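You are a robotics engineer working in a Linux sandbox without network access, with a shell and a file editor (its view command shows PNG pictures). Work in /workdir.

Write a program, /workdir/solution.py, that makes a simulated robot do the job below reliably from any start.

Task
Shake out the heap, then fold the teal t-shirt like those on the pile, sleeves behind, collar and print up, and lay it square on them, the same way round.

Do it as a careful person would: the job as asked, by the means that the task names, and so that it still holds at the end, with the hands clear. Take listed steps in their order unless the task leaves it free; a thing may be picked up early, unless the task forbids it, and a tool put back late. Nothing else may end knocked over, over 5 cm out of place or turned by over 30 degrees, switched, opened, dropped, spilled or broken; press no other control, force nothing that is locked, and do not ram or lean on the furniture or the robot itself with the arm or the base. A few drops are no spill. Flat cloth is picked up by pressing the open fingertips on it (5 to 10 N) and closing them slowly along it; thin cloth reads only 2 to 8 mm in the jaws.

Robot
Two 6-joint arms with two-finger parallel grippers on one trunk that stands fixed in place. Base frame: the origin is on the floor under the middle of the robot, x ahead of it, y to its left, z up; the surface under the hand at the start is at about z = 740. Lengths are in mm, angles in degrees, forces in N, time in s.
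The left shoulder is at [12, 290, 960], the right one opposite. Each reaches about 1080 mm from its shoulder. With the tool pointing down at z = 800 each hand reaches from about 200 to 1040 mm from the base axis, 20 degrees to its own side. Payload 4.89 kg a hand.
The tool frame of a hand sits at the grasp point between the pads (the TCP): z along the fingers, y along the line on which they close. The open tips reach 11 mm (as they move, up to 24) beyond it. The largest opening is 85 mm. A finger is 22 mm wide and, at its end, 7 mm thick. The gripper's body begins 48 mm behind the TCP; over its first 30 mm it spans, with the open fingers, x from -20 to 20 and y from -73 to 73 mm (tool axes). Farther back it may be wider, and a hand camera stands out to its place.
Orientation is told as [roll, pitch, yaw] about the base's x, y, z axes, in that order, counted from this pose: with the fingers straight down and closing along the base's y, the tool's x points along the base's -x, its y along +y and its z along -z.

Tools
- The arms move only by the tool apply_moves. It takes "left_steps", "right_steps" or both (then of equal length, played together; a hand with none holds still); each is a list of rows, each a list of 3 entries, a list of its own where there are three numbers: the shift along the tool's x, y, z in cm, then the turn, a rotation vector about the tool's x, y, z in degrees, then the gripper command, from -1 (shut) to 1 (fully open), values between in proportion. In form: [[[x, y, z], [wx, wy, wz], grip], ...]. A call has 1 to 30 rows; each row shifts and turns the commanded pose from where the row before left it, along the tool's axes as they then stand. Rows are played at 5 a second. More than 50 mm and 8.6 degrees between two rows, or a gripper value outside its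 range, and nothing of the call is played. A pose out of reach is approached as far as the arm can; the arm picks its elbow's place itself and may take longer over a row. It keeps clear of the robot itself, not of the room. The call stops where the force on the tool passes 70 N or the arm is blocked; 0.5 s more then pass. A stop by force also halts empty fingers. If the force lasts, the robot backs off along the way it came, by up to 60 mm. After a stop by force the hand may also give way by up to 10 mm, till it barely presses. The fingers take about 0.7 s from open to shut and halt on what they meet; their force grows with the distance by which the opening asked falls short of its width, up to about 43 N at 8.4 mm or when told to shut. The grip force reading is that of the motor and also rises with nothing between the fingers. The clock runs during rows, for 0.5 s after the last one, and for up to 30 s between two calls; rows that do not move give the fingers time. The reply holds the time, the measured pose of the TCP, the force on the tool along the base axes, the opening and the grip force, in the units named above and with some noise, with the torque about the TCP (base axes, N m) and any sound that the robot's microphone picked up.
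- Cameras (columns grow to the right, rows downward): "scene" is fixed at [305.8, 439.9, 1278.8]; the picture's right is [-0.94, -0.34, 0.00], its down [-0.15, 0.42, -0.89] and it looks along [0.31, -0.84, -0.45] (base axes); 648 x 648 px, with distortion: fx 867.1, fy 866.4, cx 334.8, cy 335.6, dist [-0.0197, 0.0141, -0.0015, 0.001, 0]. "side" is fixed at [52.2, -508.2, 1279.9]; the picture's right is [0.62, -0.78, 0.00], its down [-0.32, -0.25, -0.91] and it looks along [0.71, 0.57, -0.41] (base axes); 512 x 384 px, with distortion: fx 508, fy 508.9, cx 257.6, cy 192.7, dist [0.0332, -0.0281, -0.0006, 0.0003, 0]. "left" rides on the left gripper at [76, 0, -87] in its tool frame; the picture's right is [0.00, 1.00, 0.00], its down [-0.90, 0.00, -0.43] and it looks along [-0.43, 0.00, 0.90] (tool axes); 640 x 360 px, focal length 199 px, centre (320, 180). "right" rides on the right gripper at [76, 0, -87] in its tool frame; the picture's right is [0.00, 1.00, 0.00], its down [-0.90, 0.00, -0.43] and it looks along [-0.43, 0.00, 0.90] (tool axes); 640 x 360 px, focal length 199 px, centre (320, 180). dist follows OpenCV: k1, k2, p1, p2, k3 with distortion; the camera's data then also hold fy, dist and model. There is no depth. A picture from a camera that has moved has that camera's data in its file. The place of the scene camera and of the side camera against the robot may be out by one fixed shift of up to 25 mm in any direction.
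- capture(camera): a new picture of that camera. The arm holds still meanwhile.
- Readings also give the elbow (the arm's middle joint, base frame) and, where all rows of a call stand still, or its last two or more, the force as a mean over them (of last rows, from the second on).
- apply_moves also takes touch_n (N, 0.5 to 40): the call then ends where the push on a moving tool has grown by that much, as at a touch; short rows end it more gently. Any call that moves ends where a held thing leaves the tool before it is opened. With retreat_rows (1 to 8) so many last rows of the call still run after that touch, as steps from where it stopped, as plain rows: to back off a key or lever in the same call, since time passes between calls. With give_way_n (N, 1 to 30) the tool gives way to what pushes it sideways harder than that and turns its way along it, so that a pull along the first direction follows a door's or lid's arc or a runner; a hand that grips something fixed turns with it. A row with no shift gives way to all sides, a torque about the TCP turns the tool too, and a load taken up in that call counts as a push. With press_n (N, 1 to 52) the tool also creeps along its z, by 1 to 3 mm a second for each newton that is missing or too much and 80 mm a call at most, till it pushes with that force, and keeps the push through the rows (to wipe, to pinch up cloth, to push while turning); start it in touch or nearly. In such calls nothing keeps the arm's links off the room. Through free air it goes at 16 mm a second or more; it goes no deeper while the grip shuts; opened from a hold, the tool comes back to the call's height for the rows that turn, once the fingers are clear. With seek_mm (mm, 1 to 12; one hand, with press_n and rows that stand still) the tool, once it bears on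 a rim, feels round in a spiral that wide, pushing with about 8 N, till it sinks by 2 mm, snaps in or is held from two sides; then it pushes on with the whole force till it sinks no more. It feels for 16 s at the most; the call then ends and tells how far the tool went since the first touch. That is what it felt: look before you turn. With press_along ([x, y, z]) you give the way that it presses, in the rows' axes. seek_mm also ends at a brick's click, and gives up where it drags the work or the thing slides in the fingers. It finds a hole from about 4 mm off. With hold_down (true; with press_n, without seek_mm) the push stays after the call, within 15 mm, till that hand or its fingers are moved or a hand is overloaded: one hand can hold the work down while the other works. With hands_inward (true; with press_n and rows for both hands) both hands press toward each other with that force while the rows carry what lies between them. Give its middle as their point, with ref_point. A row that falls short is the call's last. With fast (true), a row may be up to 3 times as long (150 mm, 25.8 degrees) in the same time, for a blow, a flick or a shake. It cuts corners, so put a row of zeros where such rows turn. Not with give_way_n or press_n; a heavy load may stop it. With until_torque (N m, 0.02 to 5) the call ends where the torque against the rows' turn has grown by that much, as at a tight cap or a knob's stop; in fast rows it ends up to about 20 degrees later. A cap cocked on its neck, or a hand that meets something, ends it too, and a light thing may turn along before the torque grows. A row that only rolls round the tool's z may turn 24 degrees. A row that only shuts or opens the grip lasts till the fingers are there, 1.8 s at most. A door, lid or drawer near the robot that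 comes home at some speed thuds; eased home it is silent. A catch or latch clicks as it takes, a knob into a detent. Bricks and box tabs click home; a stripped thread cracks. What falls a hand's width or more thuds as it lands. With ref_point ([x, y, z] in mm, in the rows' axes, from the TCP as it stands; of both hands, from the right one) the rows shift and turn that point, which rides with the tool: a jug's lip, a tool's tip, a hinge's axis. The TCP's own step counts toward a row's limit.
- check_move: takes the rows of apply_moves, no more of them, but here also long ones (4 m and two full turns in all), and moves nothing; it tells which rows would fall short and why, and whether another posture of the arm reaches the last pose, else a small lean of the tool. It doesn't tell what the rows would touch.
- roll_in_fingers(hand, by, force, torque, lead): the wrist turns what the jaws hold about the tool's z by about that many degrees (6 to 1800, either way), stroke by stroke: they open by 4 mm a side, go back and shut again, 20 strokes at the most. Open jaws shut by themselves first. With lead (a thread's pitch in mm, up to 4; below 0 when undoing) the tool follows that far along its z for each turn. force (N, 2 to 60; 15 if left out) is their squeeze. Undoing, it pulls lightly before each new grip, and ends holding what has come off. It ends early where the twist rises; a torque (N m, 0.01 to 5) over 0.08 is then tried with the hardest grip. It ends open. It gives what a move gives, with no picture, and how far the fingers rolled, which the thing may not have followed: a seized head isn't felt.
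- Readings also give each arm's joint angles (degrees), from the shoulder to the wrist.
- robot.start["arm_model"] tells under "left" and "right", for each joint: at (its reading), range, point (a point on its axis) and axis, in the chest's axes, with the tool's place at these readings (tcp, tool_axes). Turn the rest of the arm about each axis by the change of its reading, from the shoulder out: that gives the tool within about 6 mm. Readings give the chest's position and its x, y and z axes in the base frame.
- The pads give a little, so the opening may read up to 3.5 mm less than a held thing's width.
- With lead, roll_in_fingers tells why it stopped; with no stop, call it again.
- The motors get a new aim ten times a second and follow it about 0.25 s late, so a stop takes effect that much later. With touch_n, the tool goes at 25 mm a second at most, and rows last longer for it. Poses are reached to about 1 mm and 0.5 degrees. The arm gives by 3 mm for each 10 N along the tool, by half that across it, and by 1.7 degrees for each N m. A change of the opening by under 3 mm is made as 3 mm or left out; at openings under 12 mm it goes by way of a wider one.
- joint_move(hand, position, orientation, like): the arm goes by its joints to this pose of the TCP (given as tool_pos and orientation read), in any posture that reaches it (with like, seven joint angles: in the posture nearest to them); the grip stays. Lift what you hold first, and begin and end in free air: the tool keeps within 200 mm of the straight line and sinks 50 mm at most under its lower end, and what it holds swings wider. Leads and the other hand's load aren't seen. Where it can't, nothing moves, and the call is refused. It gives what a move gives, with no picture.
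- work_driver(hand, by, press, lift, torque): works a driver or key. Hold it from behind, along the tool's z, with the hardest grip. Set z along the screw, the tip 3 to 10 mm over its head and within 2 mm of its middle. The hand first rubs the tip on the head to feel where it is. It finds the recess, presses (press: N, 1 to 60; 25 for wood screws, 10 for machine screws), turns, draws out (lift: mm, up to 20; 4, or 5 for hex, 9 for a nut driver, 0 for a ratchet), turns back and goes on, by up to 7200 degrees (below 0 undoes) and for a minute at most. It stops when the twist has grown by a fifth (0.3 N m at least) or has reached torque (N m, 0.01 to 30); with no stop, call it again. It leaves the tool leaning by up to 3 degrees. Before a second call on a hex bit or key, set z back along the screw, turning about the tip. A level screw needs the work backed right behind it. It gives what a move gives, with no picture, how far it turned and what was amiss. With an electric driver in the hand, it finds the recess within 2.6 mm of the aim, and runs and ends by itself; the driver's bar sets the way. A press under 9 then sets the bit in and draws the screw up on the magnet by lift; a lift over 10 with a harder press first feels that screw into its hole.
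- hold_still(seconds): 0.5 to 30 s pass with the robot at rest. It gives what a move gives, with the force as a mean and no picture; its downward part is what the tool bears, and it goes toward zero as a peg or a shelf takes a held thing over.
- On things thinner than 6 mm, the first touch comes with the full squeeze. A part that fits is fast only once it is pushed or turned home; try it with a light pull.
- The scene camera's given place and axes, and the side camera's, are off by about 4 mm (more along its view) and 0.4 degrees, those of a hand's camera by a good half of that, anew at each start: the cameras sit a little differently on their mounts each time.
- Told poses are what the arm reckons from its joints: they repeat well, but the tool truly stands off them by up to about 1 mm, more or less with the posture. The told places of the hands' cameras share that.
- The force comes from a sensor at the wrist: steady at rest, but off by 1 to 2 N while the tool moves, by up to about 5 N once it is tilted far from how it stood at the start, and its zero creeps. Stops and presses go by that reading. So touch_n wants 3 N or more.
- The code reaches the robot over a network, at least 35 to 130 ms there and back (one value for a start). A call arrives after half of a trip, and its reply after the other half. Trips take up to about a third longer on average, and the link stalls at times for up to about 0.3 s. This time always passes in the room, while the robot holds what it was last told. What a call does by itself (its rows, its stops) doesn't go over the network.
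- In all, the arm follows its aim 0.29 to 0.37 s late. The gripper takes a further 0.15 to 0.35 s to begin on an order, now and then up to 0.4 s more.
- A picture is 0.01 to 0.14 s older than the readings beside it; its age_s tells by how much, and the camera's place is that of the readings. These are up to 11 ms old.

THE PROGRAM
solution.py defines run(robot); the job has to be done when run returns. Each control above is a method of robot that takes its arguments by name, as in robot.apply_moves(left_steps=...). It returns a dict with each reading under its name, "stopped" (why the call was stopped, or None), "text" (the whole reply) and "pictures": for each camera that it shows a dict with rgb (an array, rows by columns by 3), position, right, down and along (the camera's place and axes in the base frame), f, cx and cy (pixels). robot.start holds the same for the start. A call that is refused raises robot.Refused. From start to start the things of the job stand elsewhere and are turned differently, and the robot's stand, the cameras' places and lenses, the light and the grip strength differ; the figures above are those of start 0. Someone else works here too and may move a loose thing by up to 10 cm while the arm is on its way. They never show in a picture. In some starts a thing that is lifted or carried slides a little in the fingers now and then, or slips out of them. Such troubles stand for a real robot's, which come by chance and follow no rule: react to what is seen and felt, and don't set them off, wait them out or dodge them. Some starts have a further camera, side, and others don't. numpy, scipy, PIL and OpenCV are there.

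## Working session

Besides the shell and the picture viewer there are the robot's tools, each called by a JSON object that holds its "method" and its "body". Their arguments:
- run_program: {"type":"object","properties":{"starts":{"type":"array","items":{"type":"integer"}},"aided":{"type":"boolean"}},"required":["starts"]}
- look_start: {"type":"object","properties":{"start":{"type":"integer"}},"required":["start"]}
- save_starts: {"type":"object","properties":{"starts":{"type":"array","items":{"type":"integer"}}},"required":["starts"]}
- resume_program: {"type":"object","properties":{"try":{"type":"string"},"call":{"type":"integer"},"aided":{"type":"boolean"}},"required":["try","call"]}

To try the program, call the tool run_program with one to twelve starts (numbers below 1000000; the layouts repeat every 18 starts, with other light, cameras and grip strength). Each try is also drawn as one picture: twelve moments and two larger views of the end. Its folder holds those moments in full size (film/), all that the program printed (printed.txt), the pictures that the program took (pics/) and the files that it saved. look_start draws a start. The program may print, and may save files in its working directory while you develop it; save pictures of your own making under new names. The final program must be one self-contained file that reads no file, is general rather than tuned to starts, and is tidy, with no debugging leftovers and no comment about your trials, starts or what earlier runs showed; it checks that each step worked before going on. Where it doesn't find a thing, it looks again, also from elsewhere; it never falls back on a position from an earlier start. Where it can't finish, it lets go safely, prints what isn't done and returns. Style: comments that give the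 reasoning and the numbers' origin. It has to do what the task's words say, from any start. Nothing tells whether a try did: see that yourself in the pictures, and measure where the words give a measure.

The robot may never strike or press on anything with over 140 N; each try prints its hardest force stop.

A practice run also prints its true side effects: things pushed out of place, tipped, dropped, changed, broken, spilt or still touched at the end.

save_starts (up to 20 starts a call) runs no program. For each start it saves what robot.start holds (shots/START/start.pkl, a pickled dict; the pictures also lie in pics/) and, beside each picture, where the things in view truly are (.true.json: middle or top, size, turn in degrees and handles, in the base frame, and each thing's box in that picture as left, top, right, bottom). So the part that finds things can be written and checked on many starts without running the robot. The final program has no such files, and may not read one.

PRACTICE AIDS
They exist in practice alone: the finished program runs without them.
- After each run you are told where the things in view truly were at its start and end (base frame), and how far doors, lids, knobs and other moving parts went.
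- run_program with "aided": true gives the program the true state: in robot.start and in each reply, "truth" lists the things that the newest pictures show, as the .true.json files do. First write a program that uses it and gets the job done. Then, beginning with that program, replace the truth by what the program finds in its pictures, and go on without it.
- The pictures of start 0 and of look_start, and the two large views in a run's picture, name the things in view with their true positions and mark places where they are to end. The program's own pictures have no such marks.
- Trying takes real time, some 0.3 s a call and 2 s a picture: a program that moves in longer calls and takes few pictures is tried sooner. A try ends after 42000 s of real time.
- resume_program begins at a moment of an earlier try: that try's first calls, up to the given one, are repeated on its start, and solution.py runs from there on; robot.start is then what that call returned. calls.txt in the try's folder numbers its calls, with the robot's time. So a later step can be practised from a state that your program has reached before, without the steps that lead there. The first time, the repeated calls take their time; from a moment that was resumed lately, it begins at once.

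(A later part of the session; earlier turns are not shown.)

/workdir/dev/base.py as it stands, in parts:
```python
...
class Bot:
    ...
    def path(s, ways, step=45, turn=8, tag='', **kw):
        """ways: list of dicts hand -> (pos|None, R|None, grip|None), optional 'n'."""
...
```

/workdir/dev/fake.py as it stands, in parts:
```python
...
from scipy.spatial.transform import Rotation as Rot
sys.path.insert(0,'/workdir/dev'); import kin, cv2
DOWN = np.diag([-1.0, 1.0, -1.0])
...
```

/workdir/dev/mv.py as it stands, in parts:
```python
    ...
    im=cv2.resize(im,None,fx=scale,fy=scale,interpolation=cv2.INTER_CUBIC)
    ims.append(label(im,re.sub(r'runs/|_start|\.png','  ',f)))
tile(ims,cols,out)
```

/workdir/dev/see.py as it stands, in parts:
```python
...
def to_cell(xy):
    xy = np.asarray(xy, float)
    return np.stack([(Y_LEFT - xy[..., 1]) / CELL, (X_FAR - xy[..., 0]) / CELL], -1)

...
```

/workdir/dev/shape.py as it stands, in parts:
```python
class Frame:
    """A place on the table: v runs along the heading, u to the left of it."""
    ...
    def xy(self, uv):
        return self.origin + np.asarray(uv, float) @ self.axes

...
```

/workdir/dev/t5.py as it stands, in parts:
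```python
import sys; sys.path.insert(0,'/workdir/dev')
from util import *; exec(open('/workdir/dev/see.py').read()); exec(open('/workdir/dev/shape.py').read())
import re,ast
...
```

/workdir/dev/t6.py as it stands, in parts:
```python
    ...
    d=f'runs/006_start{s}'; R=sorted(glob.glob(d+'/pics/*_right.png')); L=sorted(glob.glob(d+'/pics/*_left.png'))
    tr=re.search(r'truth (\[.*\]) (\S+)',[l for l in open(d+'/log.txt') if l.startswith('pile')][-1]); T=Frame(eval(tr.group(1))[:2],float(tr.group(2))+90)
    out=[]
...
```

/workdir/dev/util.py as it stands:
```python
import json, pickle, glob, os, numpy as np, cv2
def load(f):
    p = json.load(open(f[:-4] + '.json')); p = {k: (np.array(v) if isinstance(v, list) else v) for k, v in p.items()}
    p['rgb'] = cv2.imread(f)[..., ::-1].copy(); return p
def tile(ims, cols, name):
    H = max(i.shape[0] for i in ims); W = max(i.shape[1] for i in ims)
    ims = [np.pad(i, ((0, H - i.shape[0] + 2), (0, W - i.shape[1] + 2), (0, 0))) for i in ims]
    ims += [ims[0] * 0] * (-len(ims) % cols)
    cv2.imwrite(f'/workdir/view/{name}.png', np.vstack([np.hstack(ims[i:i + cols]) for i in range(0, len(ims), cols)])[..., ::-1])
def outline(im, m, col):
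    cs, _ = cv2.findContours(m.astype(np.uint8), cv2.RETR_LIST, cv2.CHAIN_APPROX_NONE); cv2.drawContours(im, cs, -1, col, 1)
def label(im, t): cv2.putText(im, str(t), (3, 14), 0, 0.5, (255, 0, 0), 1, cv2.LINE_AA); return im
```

View /workdir/view/a.png

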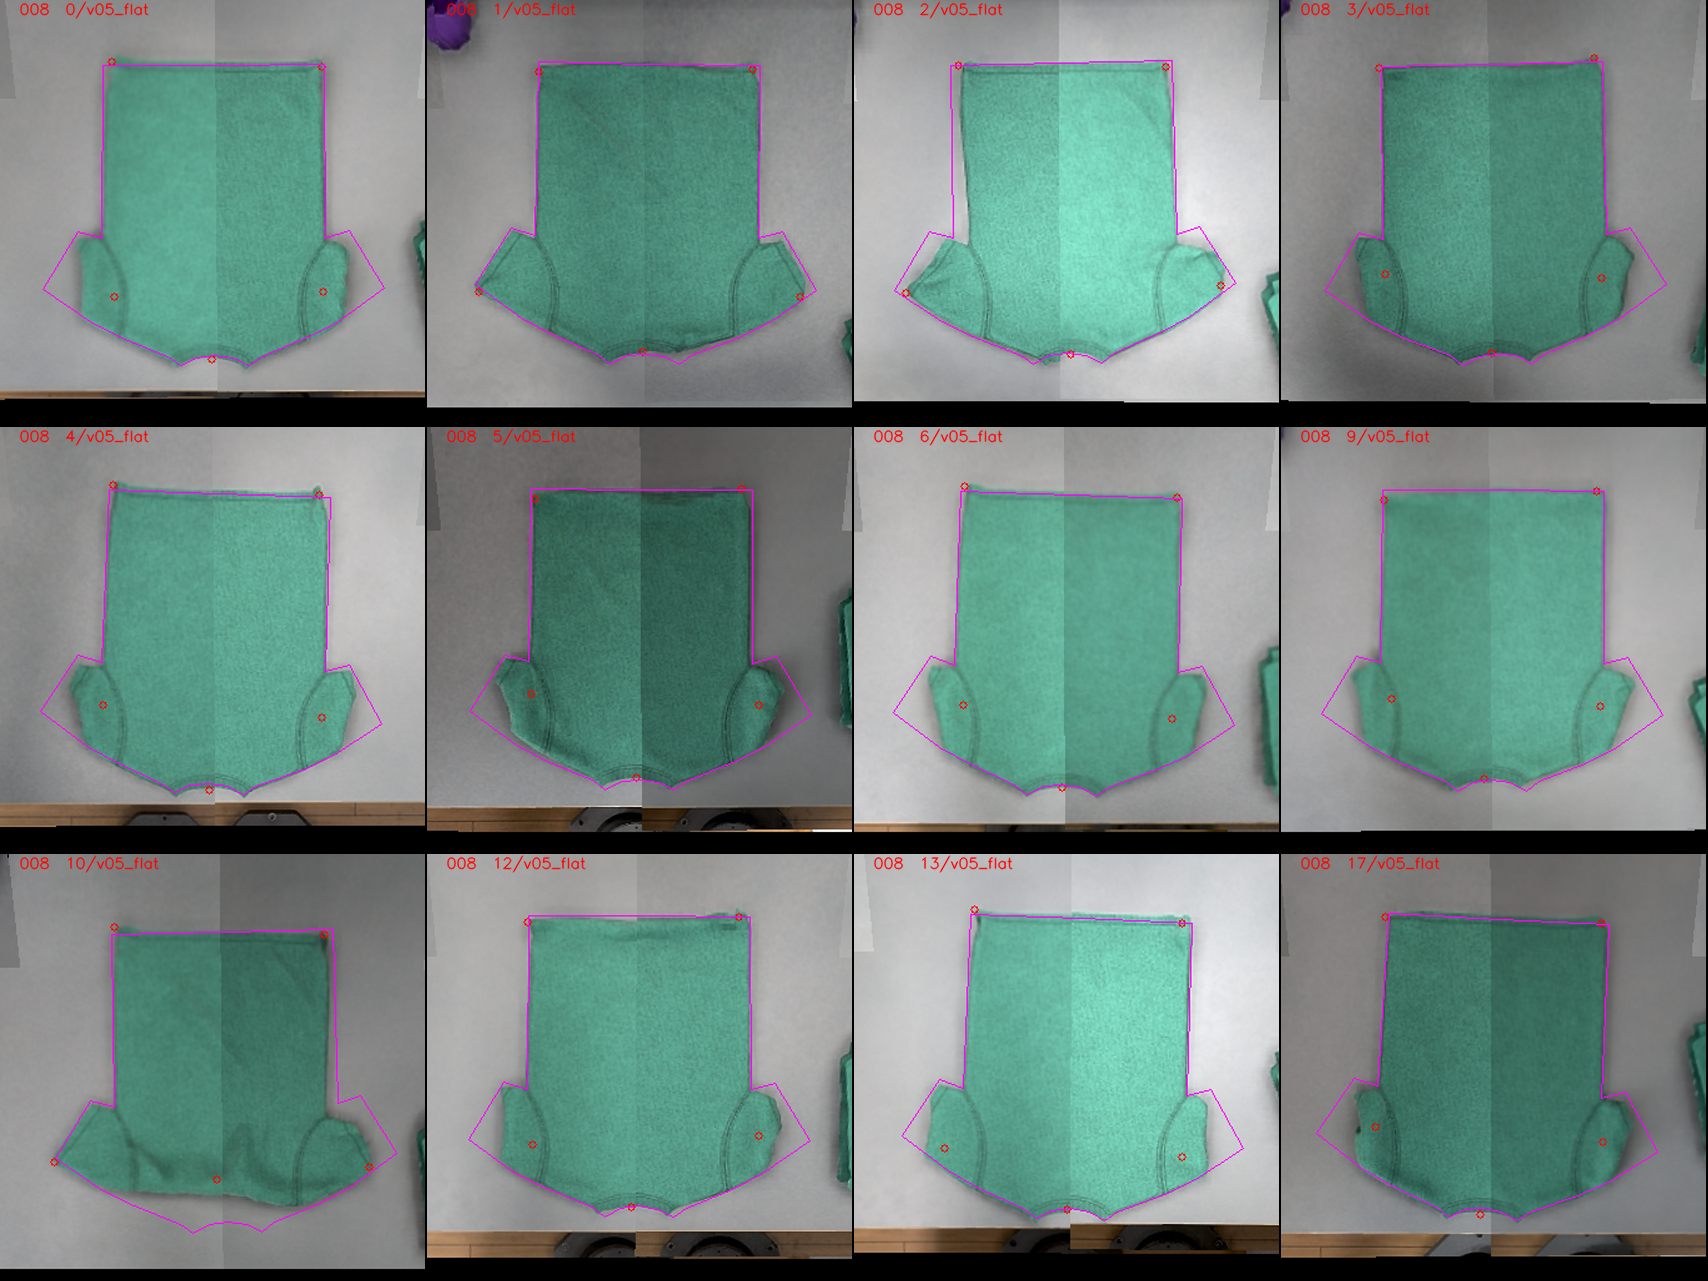

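View /workdir/view/b.png

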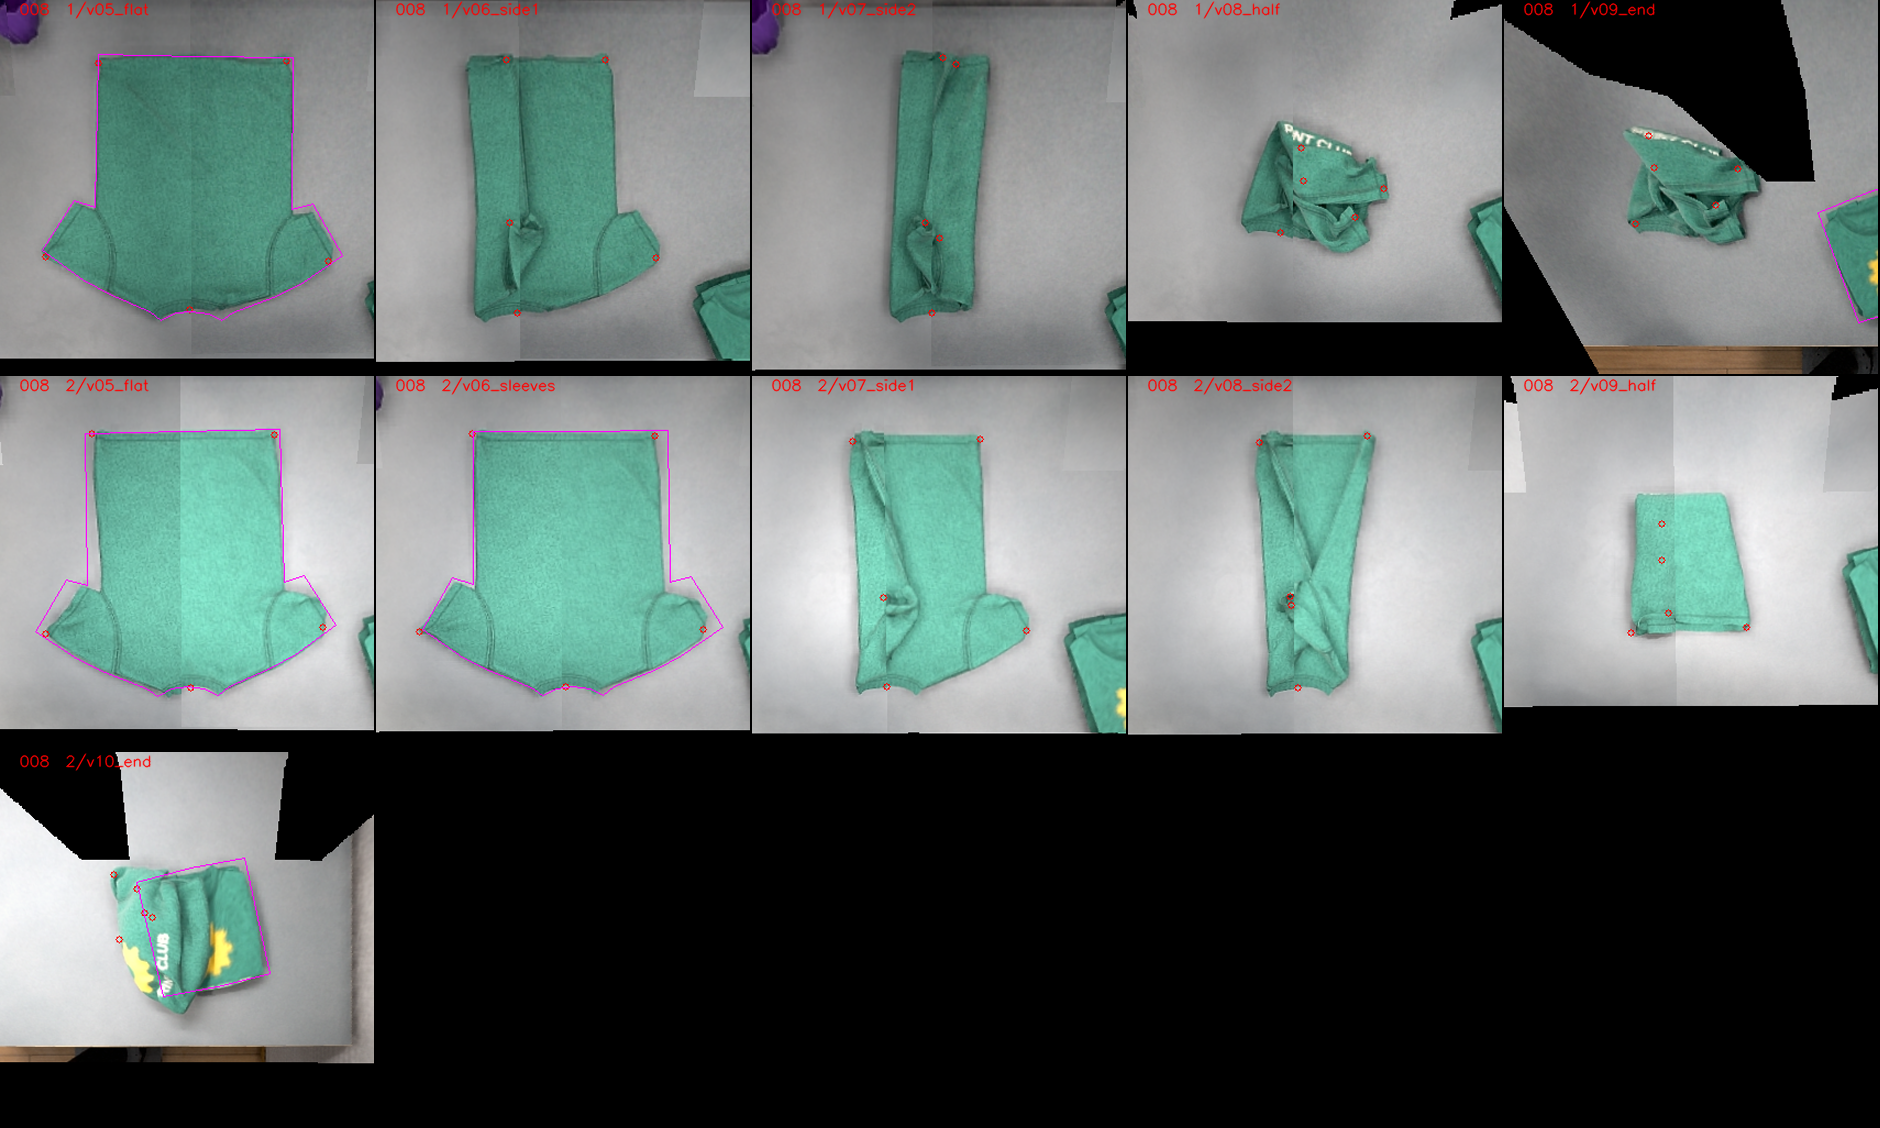

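```bash
cd /workdir; cat > dev/fv.py <<'E'
import sys,re; sys.path.insert(0,'/workdir/dev')
from util import *
# usage: fv.py out cols scale u v0 v1 files...  plan views redrawn in the frame of the last 'flat'/'sleeves' fit, ticks every 50 mm
exec(open('/workdir/dev/see.py').read()); exec(open('/workdir/dev/shape.py').read())
out,cols,sc,U,v0,v1=sys.argv[1],int(sys.argv[2]),*map(float,sys.argv[3:7]); ims=[]
for f in sys.argv[7:]:
    log=open(os.path.dirname(f)+'/log.txt').read()
    m=re.findall(r'^(?:flat|sleeves|frame) \[\s*(\S+)\s+(\S+)\s*\] (\S+)',log,re.M)[-1]; F=Frame([float(m[0]),float(m[1])],float(m[2]))
    V,Uu=np.meshgrid(np.arange(v1,v0,-1/sc),np.arange(U,-U,-1/sc),indexing='ij'); c=to_cell(F.xy(np.dstack([Uu,V]))).astype('f4')
    im=cv2.remap(cv2.imread(f)[...,::-1].copy(),c[...,0],c[...,1],cv2.INTER_CUBIC); o=im.copy()
    for u in (-105,0,105): cv2.line(o,(int((U-u)*sc),0),(int((U-u)*sc),2000),(255,255,0),1)
    for v in (0,240,481): cv2.line(o,(0,int((v1-v)*sc)),(2000,int((v1-v)*sc)),(255,255,0),1)
    ims.append(label(cv2.addWeighted(im,.6,o,.4,0),re.sub(r'runs/|_start|\.png',' ',f)))
tile(ims,cols,out)
E
python3 dev/fv.py a 4 0.8 290 -50 520 runs/008_start1/v0[5-8]*.png runs/008_start2/v0[6-9]*.png; for s in 1 2; do awk '/^sides/{p=1} p' runs/008_start$s/log.txt | grep -v -E "pic left|o8[45]\..*o8[45]\.|^side[12]|pic scene" | sed 's/  */ /g; s/^ \[ *[0-9]*\]//; s/{.press_n.: 7.0}/P/' | cut -c1-175; done
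```

```text
sides across 1 turn 0
 t=60.5 | l [911, 366, 743] [0, 0, -1] F[0.5, -1.1, 2.9] o39.9 | r [607, 436, 747] [0, -32, 89] F[-0.6, -1.0, 2.7] o40.9
 t=66.6 P | l [912, 365, 744] [0, 0, -1] F[0.0, -1.3, 6.7] o3.6 | r [607, 438, 748] [0, -32, 89] F[-1.4, -1.3, 7.0] o4.0
 t=69.0 | l [909, 254, 751] [0, 0, 0] F[-0.1, 0.1, -0.6] o3.6 | r [604, 191, 754] [0, -32, 89] F[-0.7, -1.4, 3.2] o3.6
 t=70.3 | l [909, 254, 811] [0, 0, -1] F[-0.3, -1.0, -1.1] o30.4 | r [605, 191, 813] [0, -32, 89] F[-0.4, -1.3, 1.1] o29.7
 pic right t=72.0 [[[925, 233, 757], [925, 51, 749], [563, -39, 745], [628, 226, 759]], [464, 213, 742]] 0.69 783.0
 t=76.4 | l [601, -23, 746] [0, -20, -91] F[-0.4, -0.4, 0.0] o40.9 | r [908, 39, 746] [0, -15, -1] F[-0.5, 0.1, 1.0] o39.9
 t=79.9 P | l [602, -24, 746] [0, -20, -91] F[0.5, -0.2, 6.1] o3.6 | r [909, 40, 745] [0, -15, -1] F[-1.0, -1.8, 7.1] o0.0
EMPTY
 t=81.8 | l [601, -24, 803] [0, -20, -91] F[-0.1, 0.5, 0.1] o29.7 | r [909, 39, 801] [0, -16, -1] F[0.3, -0.9, 0.6] o30.0
 t=83.3 | l [602, -23, 743] [0, -20, -91] F[-0.3, 0.1, 0.9] o54.8 | r [906, 39, 743] [0, -15, -1] F[0.2, -0.8, 1.1] o54.8
 t=86.9 P | l [602, -23, 746] [0, -20, -91] F[0.0, -0.5, 7.3] o4.3 | r [907, 39, 745] [0, -15, -1] F[0.9, -0.2, 6.3] o3.6
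 t=89.1 | l [604, 221, 754] [0, -20, -91] F[-0.3, -1.0, 2.2] o4.3 | r [908, 149, 752] [9, -29, -3] F[-1.3, -2.1, 3.6] o3.6
 t=90.5 | l [603, 221, 813] [0, -20, -91] F[-0.1, 0.5, -0.9] o30.4 | r [908, 150, 811] [9, -29, -3] F[-0.7, -2.3, 1.3] o30.4
 pic right t=92.4 [[[940, 188, 753], [928, 163, 764], [613, 194, 782], [641, 219, 756]], [475, 207, 742]] 0.4 795.0
half across 0 turn 30
 t=95.2 | l [910, 285, 744] [0, 0, -1] F[-0.1, -0.1, 0.1] o39.6 | r [907, 115, 748] [0, -30, -1] F[-0.4, -2.0, 3.5] o39.9
 t=97.3 P | l [911, 284, 742] [0, 0, -1] F[-0.2, -3.6, 7.1] o0.0 | r [908, 117, 748] [0, -30, -1] F[-0.9, -0.2, 7.5] o3.6
EMPTY
 t=99.5 | l [911, 285, 798] [0, 0, 0] F[0.3, -0.9, -0.3] o30.0 | r [908, 116, 804] [0, -30, -1] F[-0.3, -1.9, 0.6] o30.4
 t=101.1 | l [909, 286, 742] [0, 0, -1] F[-0.2, -0.2, 0.7] o55.1 | r [907, 117, 746] [0, -30, -1] F[-0.2, -1.7, 3.2] o55.4
 t=107.2 P | l [909, 284, 742] [0, 0, -1] F[-1.1, -3.4, 6.5] o0.0 | r [907, 119, 749] [0, -30, -1] F[0.4, 0.7, 8.0] o5.9
 t=110.7 | l [476, 292, 761] [0, -30, -1] F[0.2, -0.9, -0.2] o0.0 | r [475, 123, 761] [0, -30, -1] F[-0.3, -1.8, 2.2] o5.9
 t=112.0 | l [477, 292, 820] [0, -30, -1] F[0.5, -0.6, 0.0] o30.0 | r [475, 124, 821] [0, -30, 0] F[-0.7, -1.8, 1.6] o30.0
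 pic right t=114.4 [[[549, 46, 752], [496, 98, 773], [562, 193, 767], [622, 197, 757]], [467, 234, 742]] 0.23 813.0
half [143. 246.] -20 0.17 spill 0.00 collar:0.0/0.0 shoulder:0.0/0.0 sleeve:0.0/0.0 side:0.6/0.0 hem:0.6/0.1 yellow 0
half extent [[-163.0, -6.0], [90.0, 212.0]] 209.6840354603841 -8.033900744781011
carry across 1 turn 0
 t=118.0 | l [636, 280, 749] [0, 0, -91] F[0.4, 0.3, 0.1] o50.5 | r [634, 115, 748] [0, 0, 89] F[-0.3, -0.3, 1.1] o49.5
 t=120.1 P | l [636, 280, 741] [0, 0, -91] F[-0.3, 0.2, 0.4] o0.0 | r [633, 115, 748] [0, 0, 89] F[-1.5, -0.5, 6.8] o0.0
 t=122.0 | l [525, 282, 1019] [0, 0, -91] F[0.7, 0.2, -0.8] o0.0 | r [522, 118, 1018] [0, 0, 89] F[0.1, 0.3, -0.5] o0.0
 t=125.3 | l [524, -119, 997] [0, -10, -70] F[0.1, 0.1, 0.6] o0.0 | r [582, -273, 997] [0, 0, 110] F[-0.1, 0.1, 0.7] o0.0
end turn 0
 pic right t=125.3 [[[574, 35, 751], [509, 75, 770], [576, 187, 767], [634, 198, 755]], [474, 222, 742]] 0.24 811.0
 t=127.8 | l [305, -200, 796] [0, -22, -70] F[0.5, 0.3, -0.3] o0.0 | r [361, -352, 797] [0, 0, 110] F[0.2, -0.1, 0.2] o0.0
 t=129.3 | l [305, -199, 856] [0, -22, -70] F[0.5, 0.1, 0.4] o30.0 | r [360, -352, 858] [0, 0, 110] F[0.2, -0.2, 0.1] o30.0
 pic right t=131.8 [[[574, 35, 751], [509, 75, 770], [576, 187, 767], [634, 198, 755]], [474, 222, 742]] 0.24 811.0
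sides across 0 turn 40
 t=71.6 | l [901, 145, 743] [0, 0, -90] F[-0.1, -0.2, 0.6] o39.9 | r [596, 211, 747] [0, -20, 90] F[-0.2, -0.2, 0.4] o39.6
 t=77.8 P | l [901, 145, 743] [0, 0, -90] F[-2.3, 0.5, 6.4] o2.7 | r [596, 213, 746] [0, -20, 90] F[0.7, 0.0, 6.9] o3.9
 t=80.1 | l [900, 35, 751] [12, 15, -88] F[-1.7, 0.0, 0.8] o2.7 | r [597, -33, 752] [0, -33, 90] F[0.9, 1.0, 2.3] o3.6
 t=81.5 | l [900, 35, 811] [14, 15, -88] F[-0.9, 0.4, -0.1] o29.7 | r [597, -33, 812] [0, -33, 91] F[0.4, -0.1, 0.8] o29.7
 pic right t=83.3 [[[905, 63, 761], [909, -167, 742], [560, -251, 745], [621, 7, 776]], [458, 2, 742]] 0.64 787.0
 t=87.7 | l [599, -247, 748] [0, -20, -90] F[-0.6, -0.4, 1.0] o39.6 | r [902, -179, 744] [0, 0, 90] F[-0.4, 0.5, 0.3] o39.9
 t=90.2 P | l [600, -249, 747] [0, -20, -90] F[-1.7, 1.1, 6.3] o2.4 | r [902, -179, 740] [0, 0, 91] F[-0.9, 0.0, 5.9] o0.0
EMPTY
 t=92.0 | l [599, -249, 803] [0, -20, -90] F[-0.4, -0.3, 0.4] o30.3 | r [902, -179, 796] [0, 0, 90] F[0.1, -0.4, -0.2] o30.0
 t=93.5 | l [598, -247, 744] [0, -20, -89] F[-0.6, -0.4, 0.9] o55.2 | r [902, -179, 741] [0, 0, 90] F[0.1, 0.1, 0.7] o54.9
 t=99.6 P | l [598, -248, 746] [0, -20, -90] F[-1.6, -1.1, 7.9] o4.5 | r [901, -179, 740] [0, 0, 91] F[-1.5, -0.2, 8.3] o0.0
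 t=101.9 | l [597, -3, 757] [0, -33, -90] F[-1.2, -2.1, 8.0] o4.5 | r [901, -67, 752] [-9, 17, 89] F[0.1, 0.4, 0.5] o0.0
 t=104.1 | l [597, -3, 815] [-1, -33, -89] F[-0.6, -0.4, 1.1] o30.3 | r [902, -67, 813] [-10, 17, 89] F[0.2, 0.7, 0.6] o30.0
 pic right t=106.7 [[[905, 63, 761], [915, -131, 760], [609, 6, 794], [623, 9, 749]], [458, -6, 742]] 0.47 794.0
half across 1 turn 30
 t=110.3 | l [897, 67, 744] [0, -3, -90] F[0.1, -0.2, 0.9] o39.9 | r [900, -102, 743] [0, 0, 90] F[0.4, 0.5, -0.1] o40.5
 t=112.2 P | l [898, 67, 744] [1, -3, -90] F[0.3, 0.2, 6.4] o3.9 | r [899, -102, 742] [0, 0, 91] F[-1.4, 0.5, 7.8] o3.6
 t=115.7 | l [466, 65, 762] [30, 1, -90] F[-1.5, 0.7, 0.3] o3.6 | r [468, -104, 760] [-30, 0, 91] F[0.5, 0.9, 0.5] o3.6
 t=117.0 | l [466, 65, 822] [30, 0, -90] F[-2.2, 0.8, -0.2] o29.7 | r [468, -104, 820] [-30, 0, 90] F[0.4, 0.6, 0.2] o30.3
 pic right t=118.8 [[[430, 63, 753], [439, -146, 742], [562, 7, 752], [629, 8, 749]], [466, -4, 742]] 0.28 786.0
half [ 198. -114.] -1 0.21 spill 0.00 collar:0.0/0.0 shoulder:0.0/0.0 sleeve:0.0/0.0 side:0.9/0.0 hem:0.9/0.0 yellow 0
half extent [[-127.0, -4.0], [79.0, 244.0]] 243.71595512723064 -12.194902209231236
carry across 0 turn 0
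 t=121.2 | l [661, 52, 750] [0, 0, 0] F[0.1, -0.2, 1.3] o50.4 | r [662, -112, 750] [0, 0, 0] F[0.1, 0.3, 0.9] o50.1
 t=123.3 P | l [661, 51, 749] [0, 0, 0] F[-0.8, -1.7, 6.7] o5.1 | r [662, -112, 745] [0, 0, 1] F[0.3, 0.7, 0.6] o0.0
 t=126.0 | l [549, 50, 1053] [0, 0, 0] F[-0.1, 0.0, -0.8] o4.8 | r [552, -111, 1054] [0, 0, 1] F[-0.2, 0.4, 0.2] o0.0
 t=130.0 | l [586, -339, 1029] [-16, -3, 13] F[-1.2, 0.1, 0.0] o4.5 | r [620, -497, 1030] [0, 0, 13] F[0.3, 0.6, 0.0] o0.0
end turn 0
 pic right t=130.0 [[[542, -295, 840], [552, -322, 774], [622, -287, 748], [589, -348, 845]], [533, -325, 836]] 0.11 1050.0
 t=132.3 | l [358, -391, 799] [-22, 0, 13] F[2.0, 0.7, 4.9] o4.5 | r [392, -549, 798] [0, 0, 13] F[0.5, 0.1, 0.3] o0.0
 t=134.6 | l [358, -391, 857] [-22, 1, 13] F[-1.0, -0.1, 0.5] o30.3 | r [392, -549, 857] [0, 0, 13] F[0.3, 0.6, -0.1] o30.0
 pic right t=137.5 [[[453, -294, 742], [545, -326, 783], [570, -283, 746], [499, -339, 810]], [491, -354, 786]] 0.23 841.0
```

View /workdir/view/a.png

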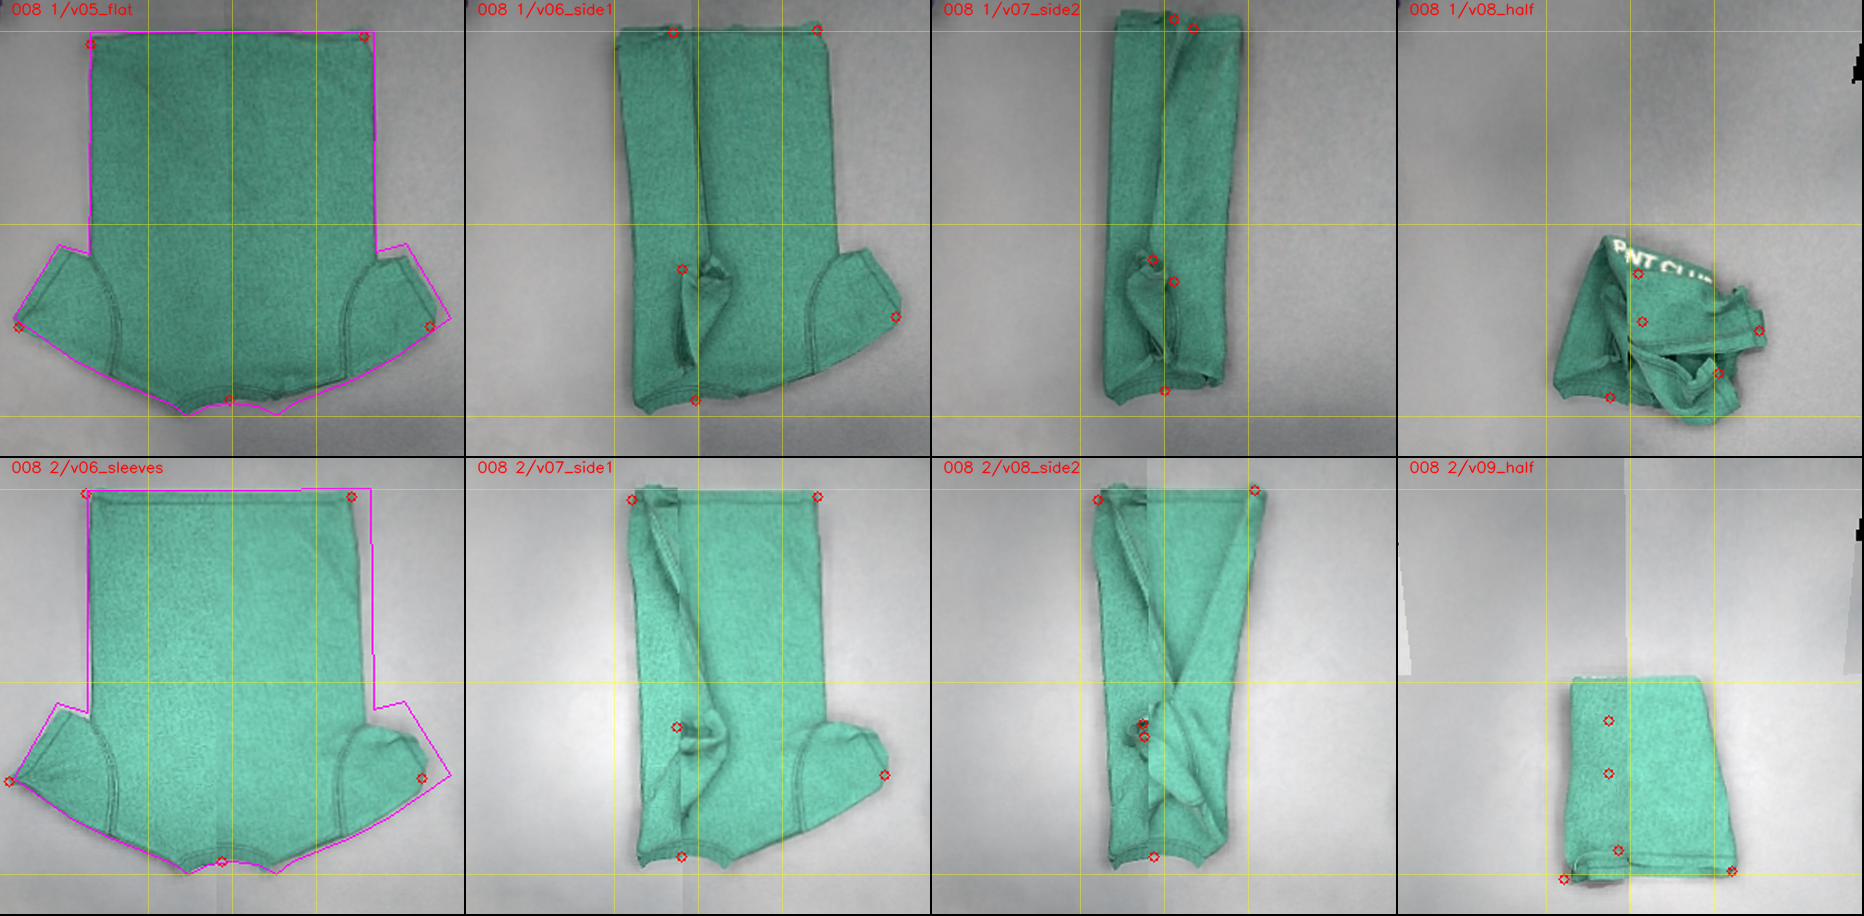

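```bash
cd /workdir; ls; ls dev runs; cat mk.sh chk.sh; wc -l dev/*.py
```

```text
chk.sh
dev
mk.sh
pics
runs
shots
solution.py
start0
view
dev:
arms.py
base.py
dry.py
e1.py
e2.py
e3.py
e4.py
e5.py
fake.py
fv.py
kin.py
log.py
m.py
mont.py
mv.py
ortho0.py
see.py
shape.py
t1.py
t2.py
t3.py
t4.py
t5.py
t6.py
tab.py
util.py
z.py

runs:
002_start0
003_start0
003_start12
003_start13
003_start14
005_start0
005_start1
005_start10
005_start11
005_start12
005_start13
005_start14
005_start2
005_start3
005_start5
005_start6
005_start9
006_start0
006_start1
006_start10
006_start12
006_start13
006_start17
006_start2
006_start3
006_start4
006_start5
006_start6
006_start9
007_start1
007_start13
007_start17
007_start2
007_start4
007_start9
008_start0
008_start1
008_start10
008_start12
008_start13
008_start17
008_start2
008_start3
008_start4
008_start5
008_start6
008_start9
cat dev/see.py dev/shape.py dev/arms.py dev/log.py dev/$1.py > solution.py
for n in $*; do echo == $n; python3 dev/fake.py $n | grep -A1 -E '!!!|Error|EXC' | grep -v "^--" | sed 's/F\[[^]]*\]//g' | paste - - | grep -v -E "\((3[0-9]|4[0-9]), '[a-z0-9]*', '[a-z0-9]*'\) stretch ([0-7]..|80.) cam z ([89]|1)" | sed 's/  */ /g' | cut -c1-190; done
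  124 dev/arms.py
   56 dev/base.py
   28 dev/dry.py
   14 dev/e1.py
   32 dev/e2.py
   75 dev/e3.py
  182 dev/e4.py
  180 dev/e5.py
   59 dev/fake.py
   14 dev/fv.py
   46 dev/kin.py
   35 dev/log.py
    9 dev/m.py
   16 dev/mont.py
   13 dev/mv.py
   21 dev/ortho0.py
   78 dev/see.py
   89 dev/shape.py
    7 dev/t1.py
    9 dev/t2.py
   10 dev/t3.py
   31 dev/t4.py
   18 dev/t5.py
   16 dev/t6.py
   10 dev/tab.py
   12 dev/util.py
   11 dev/z.py
 1195 total
```

```bash
cd /workdir; cat dev/see.py dev/shape.py
```

```text
import time, pickle
import numpy as np, cv2
from scipy import ndimage
from scipy.spatial.transform import Rotation

TABLE_Z = 740.0
CELL = 2.0
X_FAR, Y_LEFT = 1300.0, 900.0
GRID_X, GRID_Y = np.meshgrid(np.arange(X_FAR, 100, -CELL), np.arange(Y_LEFT, -1000, -CELL), indexing='ij')
GRID = np.stack([GRID_X, GRID_Y], -1)
OWN_FINGERS = np.array([(0, 360), (0, 345), (115, 272), (165, 260), (225, 205), (262, 205), (262, 262), (250, 314),
                        (390, 314), (380, 262), (380, 205), (418, 205), (478, 260), (528, 272), (640, 345), (640, 360)], np.int32)

def unit(deg):
    return np.array([np.cos(np.radians(deg)), np.sin(np.radians(deg))])

def heading(v):
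    return float(np.degrees(np.arctan2(v[1], v[0])))

def wrap(deg, period=360.0):
    return (deg + period / 2) % period - period / 2

def to_cell(xy):
    xy = np.asarray(xy, float)
    return np.stack([(Y_LEFT - xy[..., 1]) / CELL, (X_FAR - xy[..., 0]) / CELL], -1)

def from_cell(cr):
    cr = np.asarray(cr, float)
    return np.stack([X_FAR - cr[..., 1] * CELL, Y_LEFT - cr[..., 0] * CELL], -1)

def disc(radius):
    n = 2 * int(round(radius / CELL)) + 1
    return cv2.getStructuringElement(cv2.MORPH_ELLIPSE, (n, n))

def grow(mask, mm):
    if mm >= 0:
        return cv2.distanceTransform((~mask).astype(np.uint8), cv2.DIST_L2, 5) * CELL <= mm
    return cv2.distanceTransform(mask.astype(np.uint8), cv2.DIST_L2, 5) * CELL > -mm

def project(pic, points):
    d = points - pic['position']
    depth = np.maximum(d @ pic['along'], 1e-3)
    return pic['cx'] + pic['f'] * (d @ pic['right']) / depth, pic['cy'] + pic['f'] * (d @ pic['down']) / depth

def balanced(pic):
    rgb = pic['rgb'].astype(np.float32) + 1
    level = rgb.mean(-1)
    grey = (np.ptp(rgb, axis=-1) < 0.3 * level) & (level > 60) & (level < 245)
    grey[210:] = False
    cast = np.median(rgb[grey] / level[grey][:, None], axis=0) if grey.sum() > 500 else np.ones(3)
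    return (rgb / cast).astype(np.float32)

class View:
    def __init__(self, pics, z=TABLE_Z + 4):
        points = np.dstack([GRID, np.full(GRID_X.shape, z)])
        self.rgb = np.zeros(points.shape, np.float32)
        best = np.full(GRID_X.shape, np.inf)
        for pic in pics:
            u, v = (a.astype(np.float32) for a in project(pic, points))
            clear = np.ones(pic['rgb'].shape[:2], np.uint8)
            cv2.fillPoly(clear, [OWN_FINGERS], 0)
            clear[[0, -1]] = clear[:, [0, -1]] = 0
            away = np.linalg.norm(points - pic['position'], axis=-1)
            take = (cv2.remap(clear, u, v, cv2.INTER_NEAREST) > 0) & (away < best)
            self.rgb[take] = cv2.remap(balanced(pic), u, v, cv2.INTER_LINEAR)[take]
            best[take] = away[take]
        self.seen = np.isfinite(best)
        r, g, b = np.moveaxis(cv2.GaussianBlur(self.rgb, (0, 0), 0.7) + 1, -1, 0)
        self.teal = self.seen & ((g - r) / (g + r) > 0.15) & (g > 0.98 * b) & (g > 22)
        self.yellow = self.seen & ((g - b) / (g + b) > 0.22) & (r > 0.85 * g) & (r < 1.3 * g) & grow(self.teal, 25)
        self.grey = self.seen & (np.ptp([r, g, b], axis=0) < 0.2 * g) & (g > 45)
        cloth = cv2.morphologyEx((self.teal | self.yellow).astype(np.uint8), cv2.MORPH_OPEN, disc(2))
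        self.cloth = ndimage.binary_fill_holes(cloth)

    def pieces(self, least=4000.0):
        labels, n = ndimage.label(self.cloth)
        sizes = np.bincount(labels.ravel())[1:] * CELL ** 2
        return [labels == i + 1 for i in np.argsort(-sizes) if sizes[i] > least]

class Frame:
    """A place on the table: v runs along the heading, u to the left of it."""
    def __init__(self, origin, angle):
        self.origin, self.angle = np.asarray(origin, float), float(angle)
        self.axes = np.array([unit(angle + 90), unit(angle)])

    def xy(self, uv):
        return self.origin + np.asarray(uv, float) @ self.axes

    def uv(self, xy):
        return (np.asarray(xy, float) - self.origin) @ self.axes.T

class Pattern:
    def __init__(self, half):
        whole = [(name, side, np.array(line, float)[::side] * [side, 1]) for side in (1, -1) for name, line in half[::side]]
        self.corners = np.vstack([line for _, _, line in whole])
        samples = []
        for name, side, line in whole:
            for a, b in zip(line, line[1:]):
                n = max(1, round(np.linalg.norm(b - a) / 12))
                out = np.array([(b - a)[1], -(b - a)[0]]) / np.linalg.norm(b - a)
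                samples += [(a + (i + 0.5) / n * (b - a), out, name, side) for i in range(n)]
        self.points, self.normals, self.names, self.sides = (np.array(column) for column in zip(*samples))

TEE = Pattern([('collar', [(0, 17), (30, 13), (55, 0)]), ('shoulder', [(55, 0), (75, 15), (149, 45)]),
               ('sleeve', [(149, 45), (198, 70), (273, 123), (217, 215), (179, 204)]),
               ('side', [(179, 204), (177, 481)]), ('hem', [(177, 481), (0, 481)])])
FOLDED = Pattern([('fold', [(0, -113), (99, -110)]), ('side', [(99, -110), (101, 105)]), ('top', [(101, 105), (0, 108)])])

def border(mask):
    lines, _ = cv2.findContours(mask.astype(np.uint8), cv2.RETR_EXTERNAL, cv2.CHAIN_APPROX_NONE)
    return from_cell(max(lines, key=len)[:, 0])

def sample(field, xy):
    return ndimage.map_coordinates(field, np.moveaxis(to_cell(xy), -1, 0)[::-1], order=1, mode='nearest')

class Fit(Frame):
    def __init__(self, mask, pattern, about=None):
        inside = mask.astype(np.uint8)
        field = CELL * (cv2.distanceTransform(1 - inside, cv2.DIST_L2, 5) - cv2.distanceTransform(inside, cv2.DIST_L2, 5) + inside - 0.5)
        rim = border(mask)
        along = (np.roll(rim, -8, 0) - np.roll(rim, 8, 0)) @ [1, 1j]
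        points, normals = pattern.points[:, ::-1] @ [1, 1j], pattern.normals[:, ::-1] @ [1, 1j]
        turn = (-1j * along / np.maximum(abs(along), 1e-6))[::6, None] / normals[::3]
        shift = (rim @ [1, 1j])[::6, None] - turn * points[::3]
        likely = abs(wrap(np.degrees(np.angle(turn)) - (about or 0))) <= (180 if about is None else 35)
        turn, shift = turn[likely][:, None], shift[likely][:, None]

        def match(tolerance, every=1):
            p, n = shift + turn * points[::every], turn * normals[::every]
            outer, inner = (sample(field, np.stack([q.real, q.imag], -1)) for q in (p + 6 * n, p - 6 * n))
            gap = (outer + inner) / 2
            return np.clip((outer - inner) / 10, 0, 1) ** 2 * np.exp(-(gap / tolerance) ** 2), gap, p, n

        best = np.argsort(-match(14, 2)[0].sum(1))[:120]
        turn, shift = turn[best], shift[best]
        for tolerance in (25, 20, 15, 12, 10, 8, 8, 8):
            weight, gap, p, n = match(tolerance)
            slope = np.stack([n.real, n.imag, ((p - shift).conj() * n).imag / 200], -1)
            normal = np.einsum('hp,hpi,hpj->hij', weight, slope, slope) + 0.3 * np.eye(3)
            step = -np.linalg.solve(normal, np.einsum('hp,hpi->hi', weight * gap, slope)[..., None])
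            shift, turn = shift + step[:, 0] + 1j * step[:, 1], turn * np.exp(1j * step[:, 2] / 200)
        weight = match(10)[0]
        corners = pattern.corners[:, ::-1].astype(np.float32)
        local = ((rim @ [1, 1j])[::12] - shift) / turn
        spill = np.array([np.mean([cv2.pointPolygonTest(corners, (q.real, q.imag), True) < -20 for q in row]) for row in local])
        best = np.argmax(weight.mean(1) - 0.5 * spill)
        super().__init__([shift[best, 0].real, shift[best, 0].imag], np.degrees(np.angle(turn[best, 0])))
        self.pattern, self.weight, self.spill = pattern, weight[best], spill[best]

    def share(self, name=None, side=None):
        """The share of the pattern's outline, or of a part of it, that the cloth's edge follows."""
        take = np.ones(len(self.weight), bool)
        if name:
            take &= self.pattern.names == name
        if side:
            take &= self.pattern.sides == side
        return float(self.weight[take].mean())

def loose_end(mask):
    """The spot and heading of the part that stands out most from a heap."""
    rim = border(mask)
    crowd = sum(cv2.filter2D(mask.astype(np.float32), -1, disc(r) / disc(r).sum()) for r in (50, 80))
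    cloth = GRID[mask]
    lobe = cloth[np.linalg.norm(cloth - rim[np.argmin(sample(crowd, rim))], axis=1) < 75]
    outward = heading(lobe.mean(0) - cloth.mean(0))
    reach = lobe @ unit(outward)
    return lobe[reach > reach.max() - 35].mean(0), outward
```

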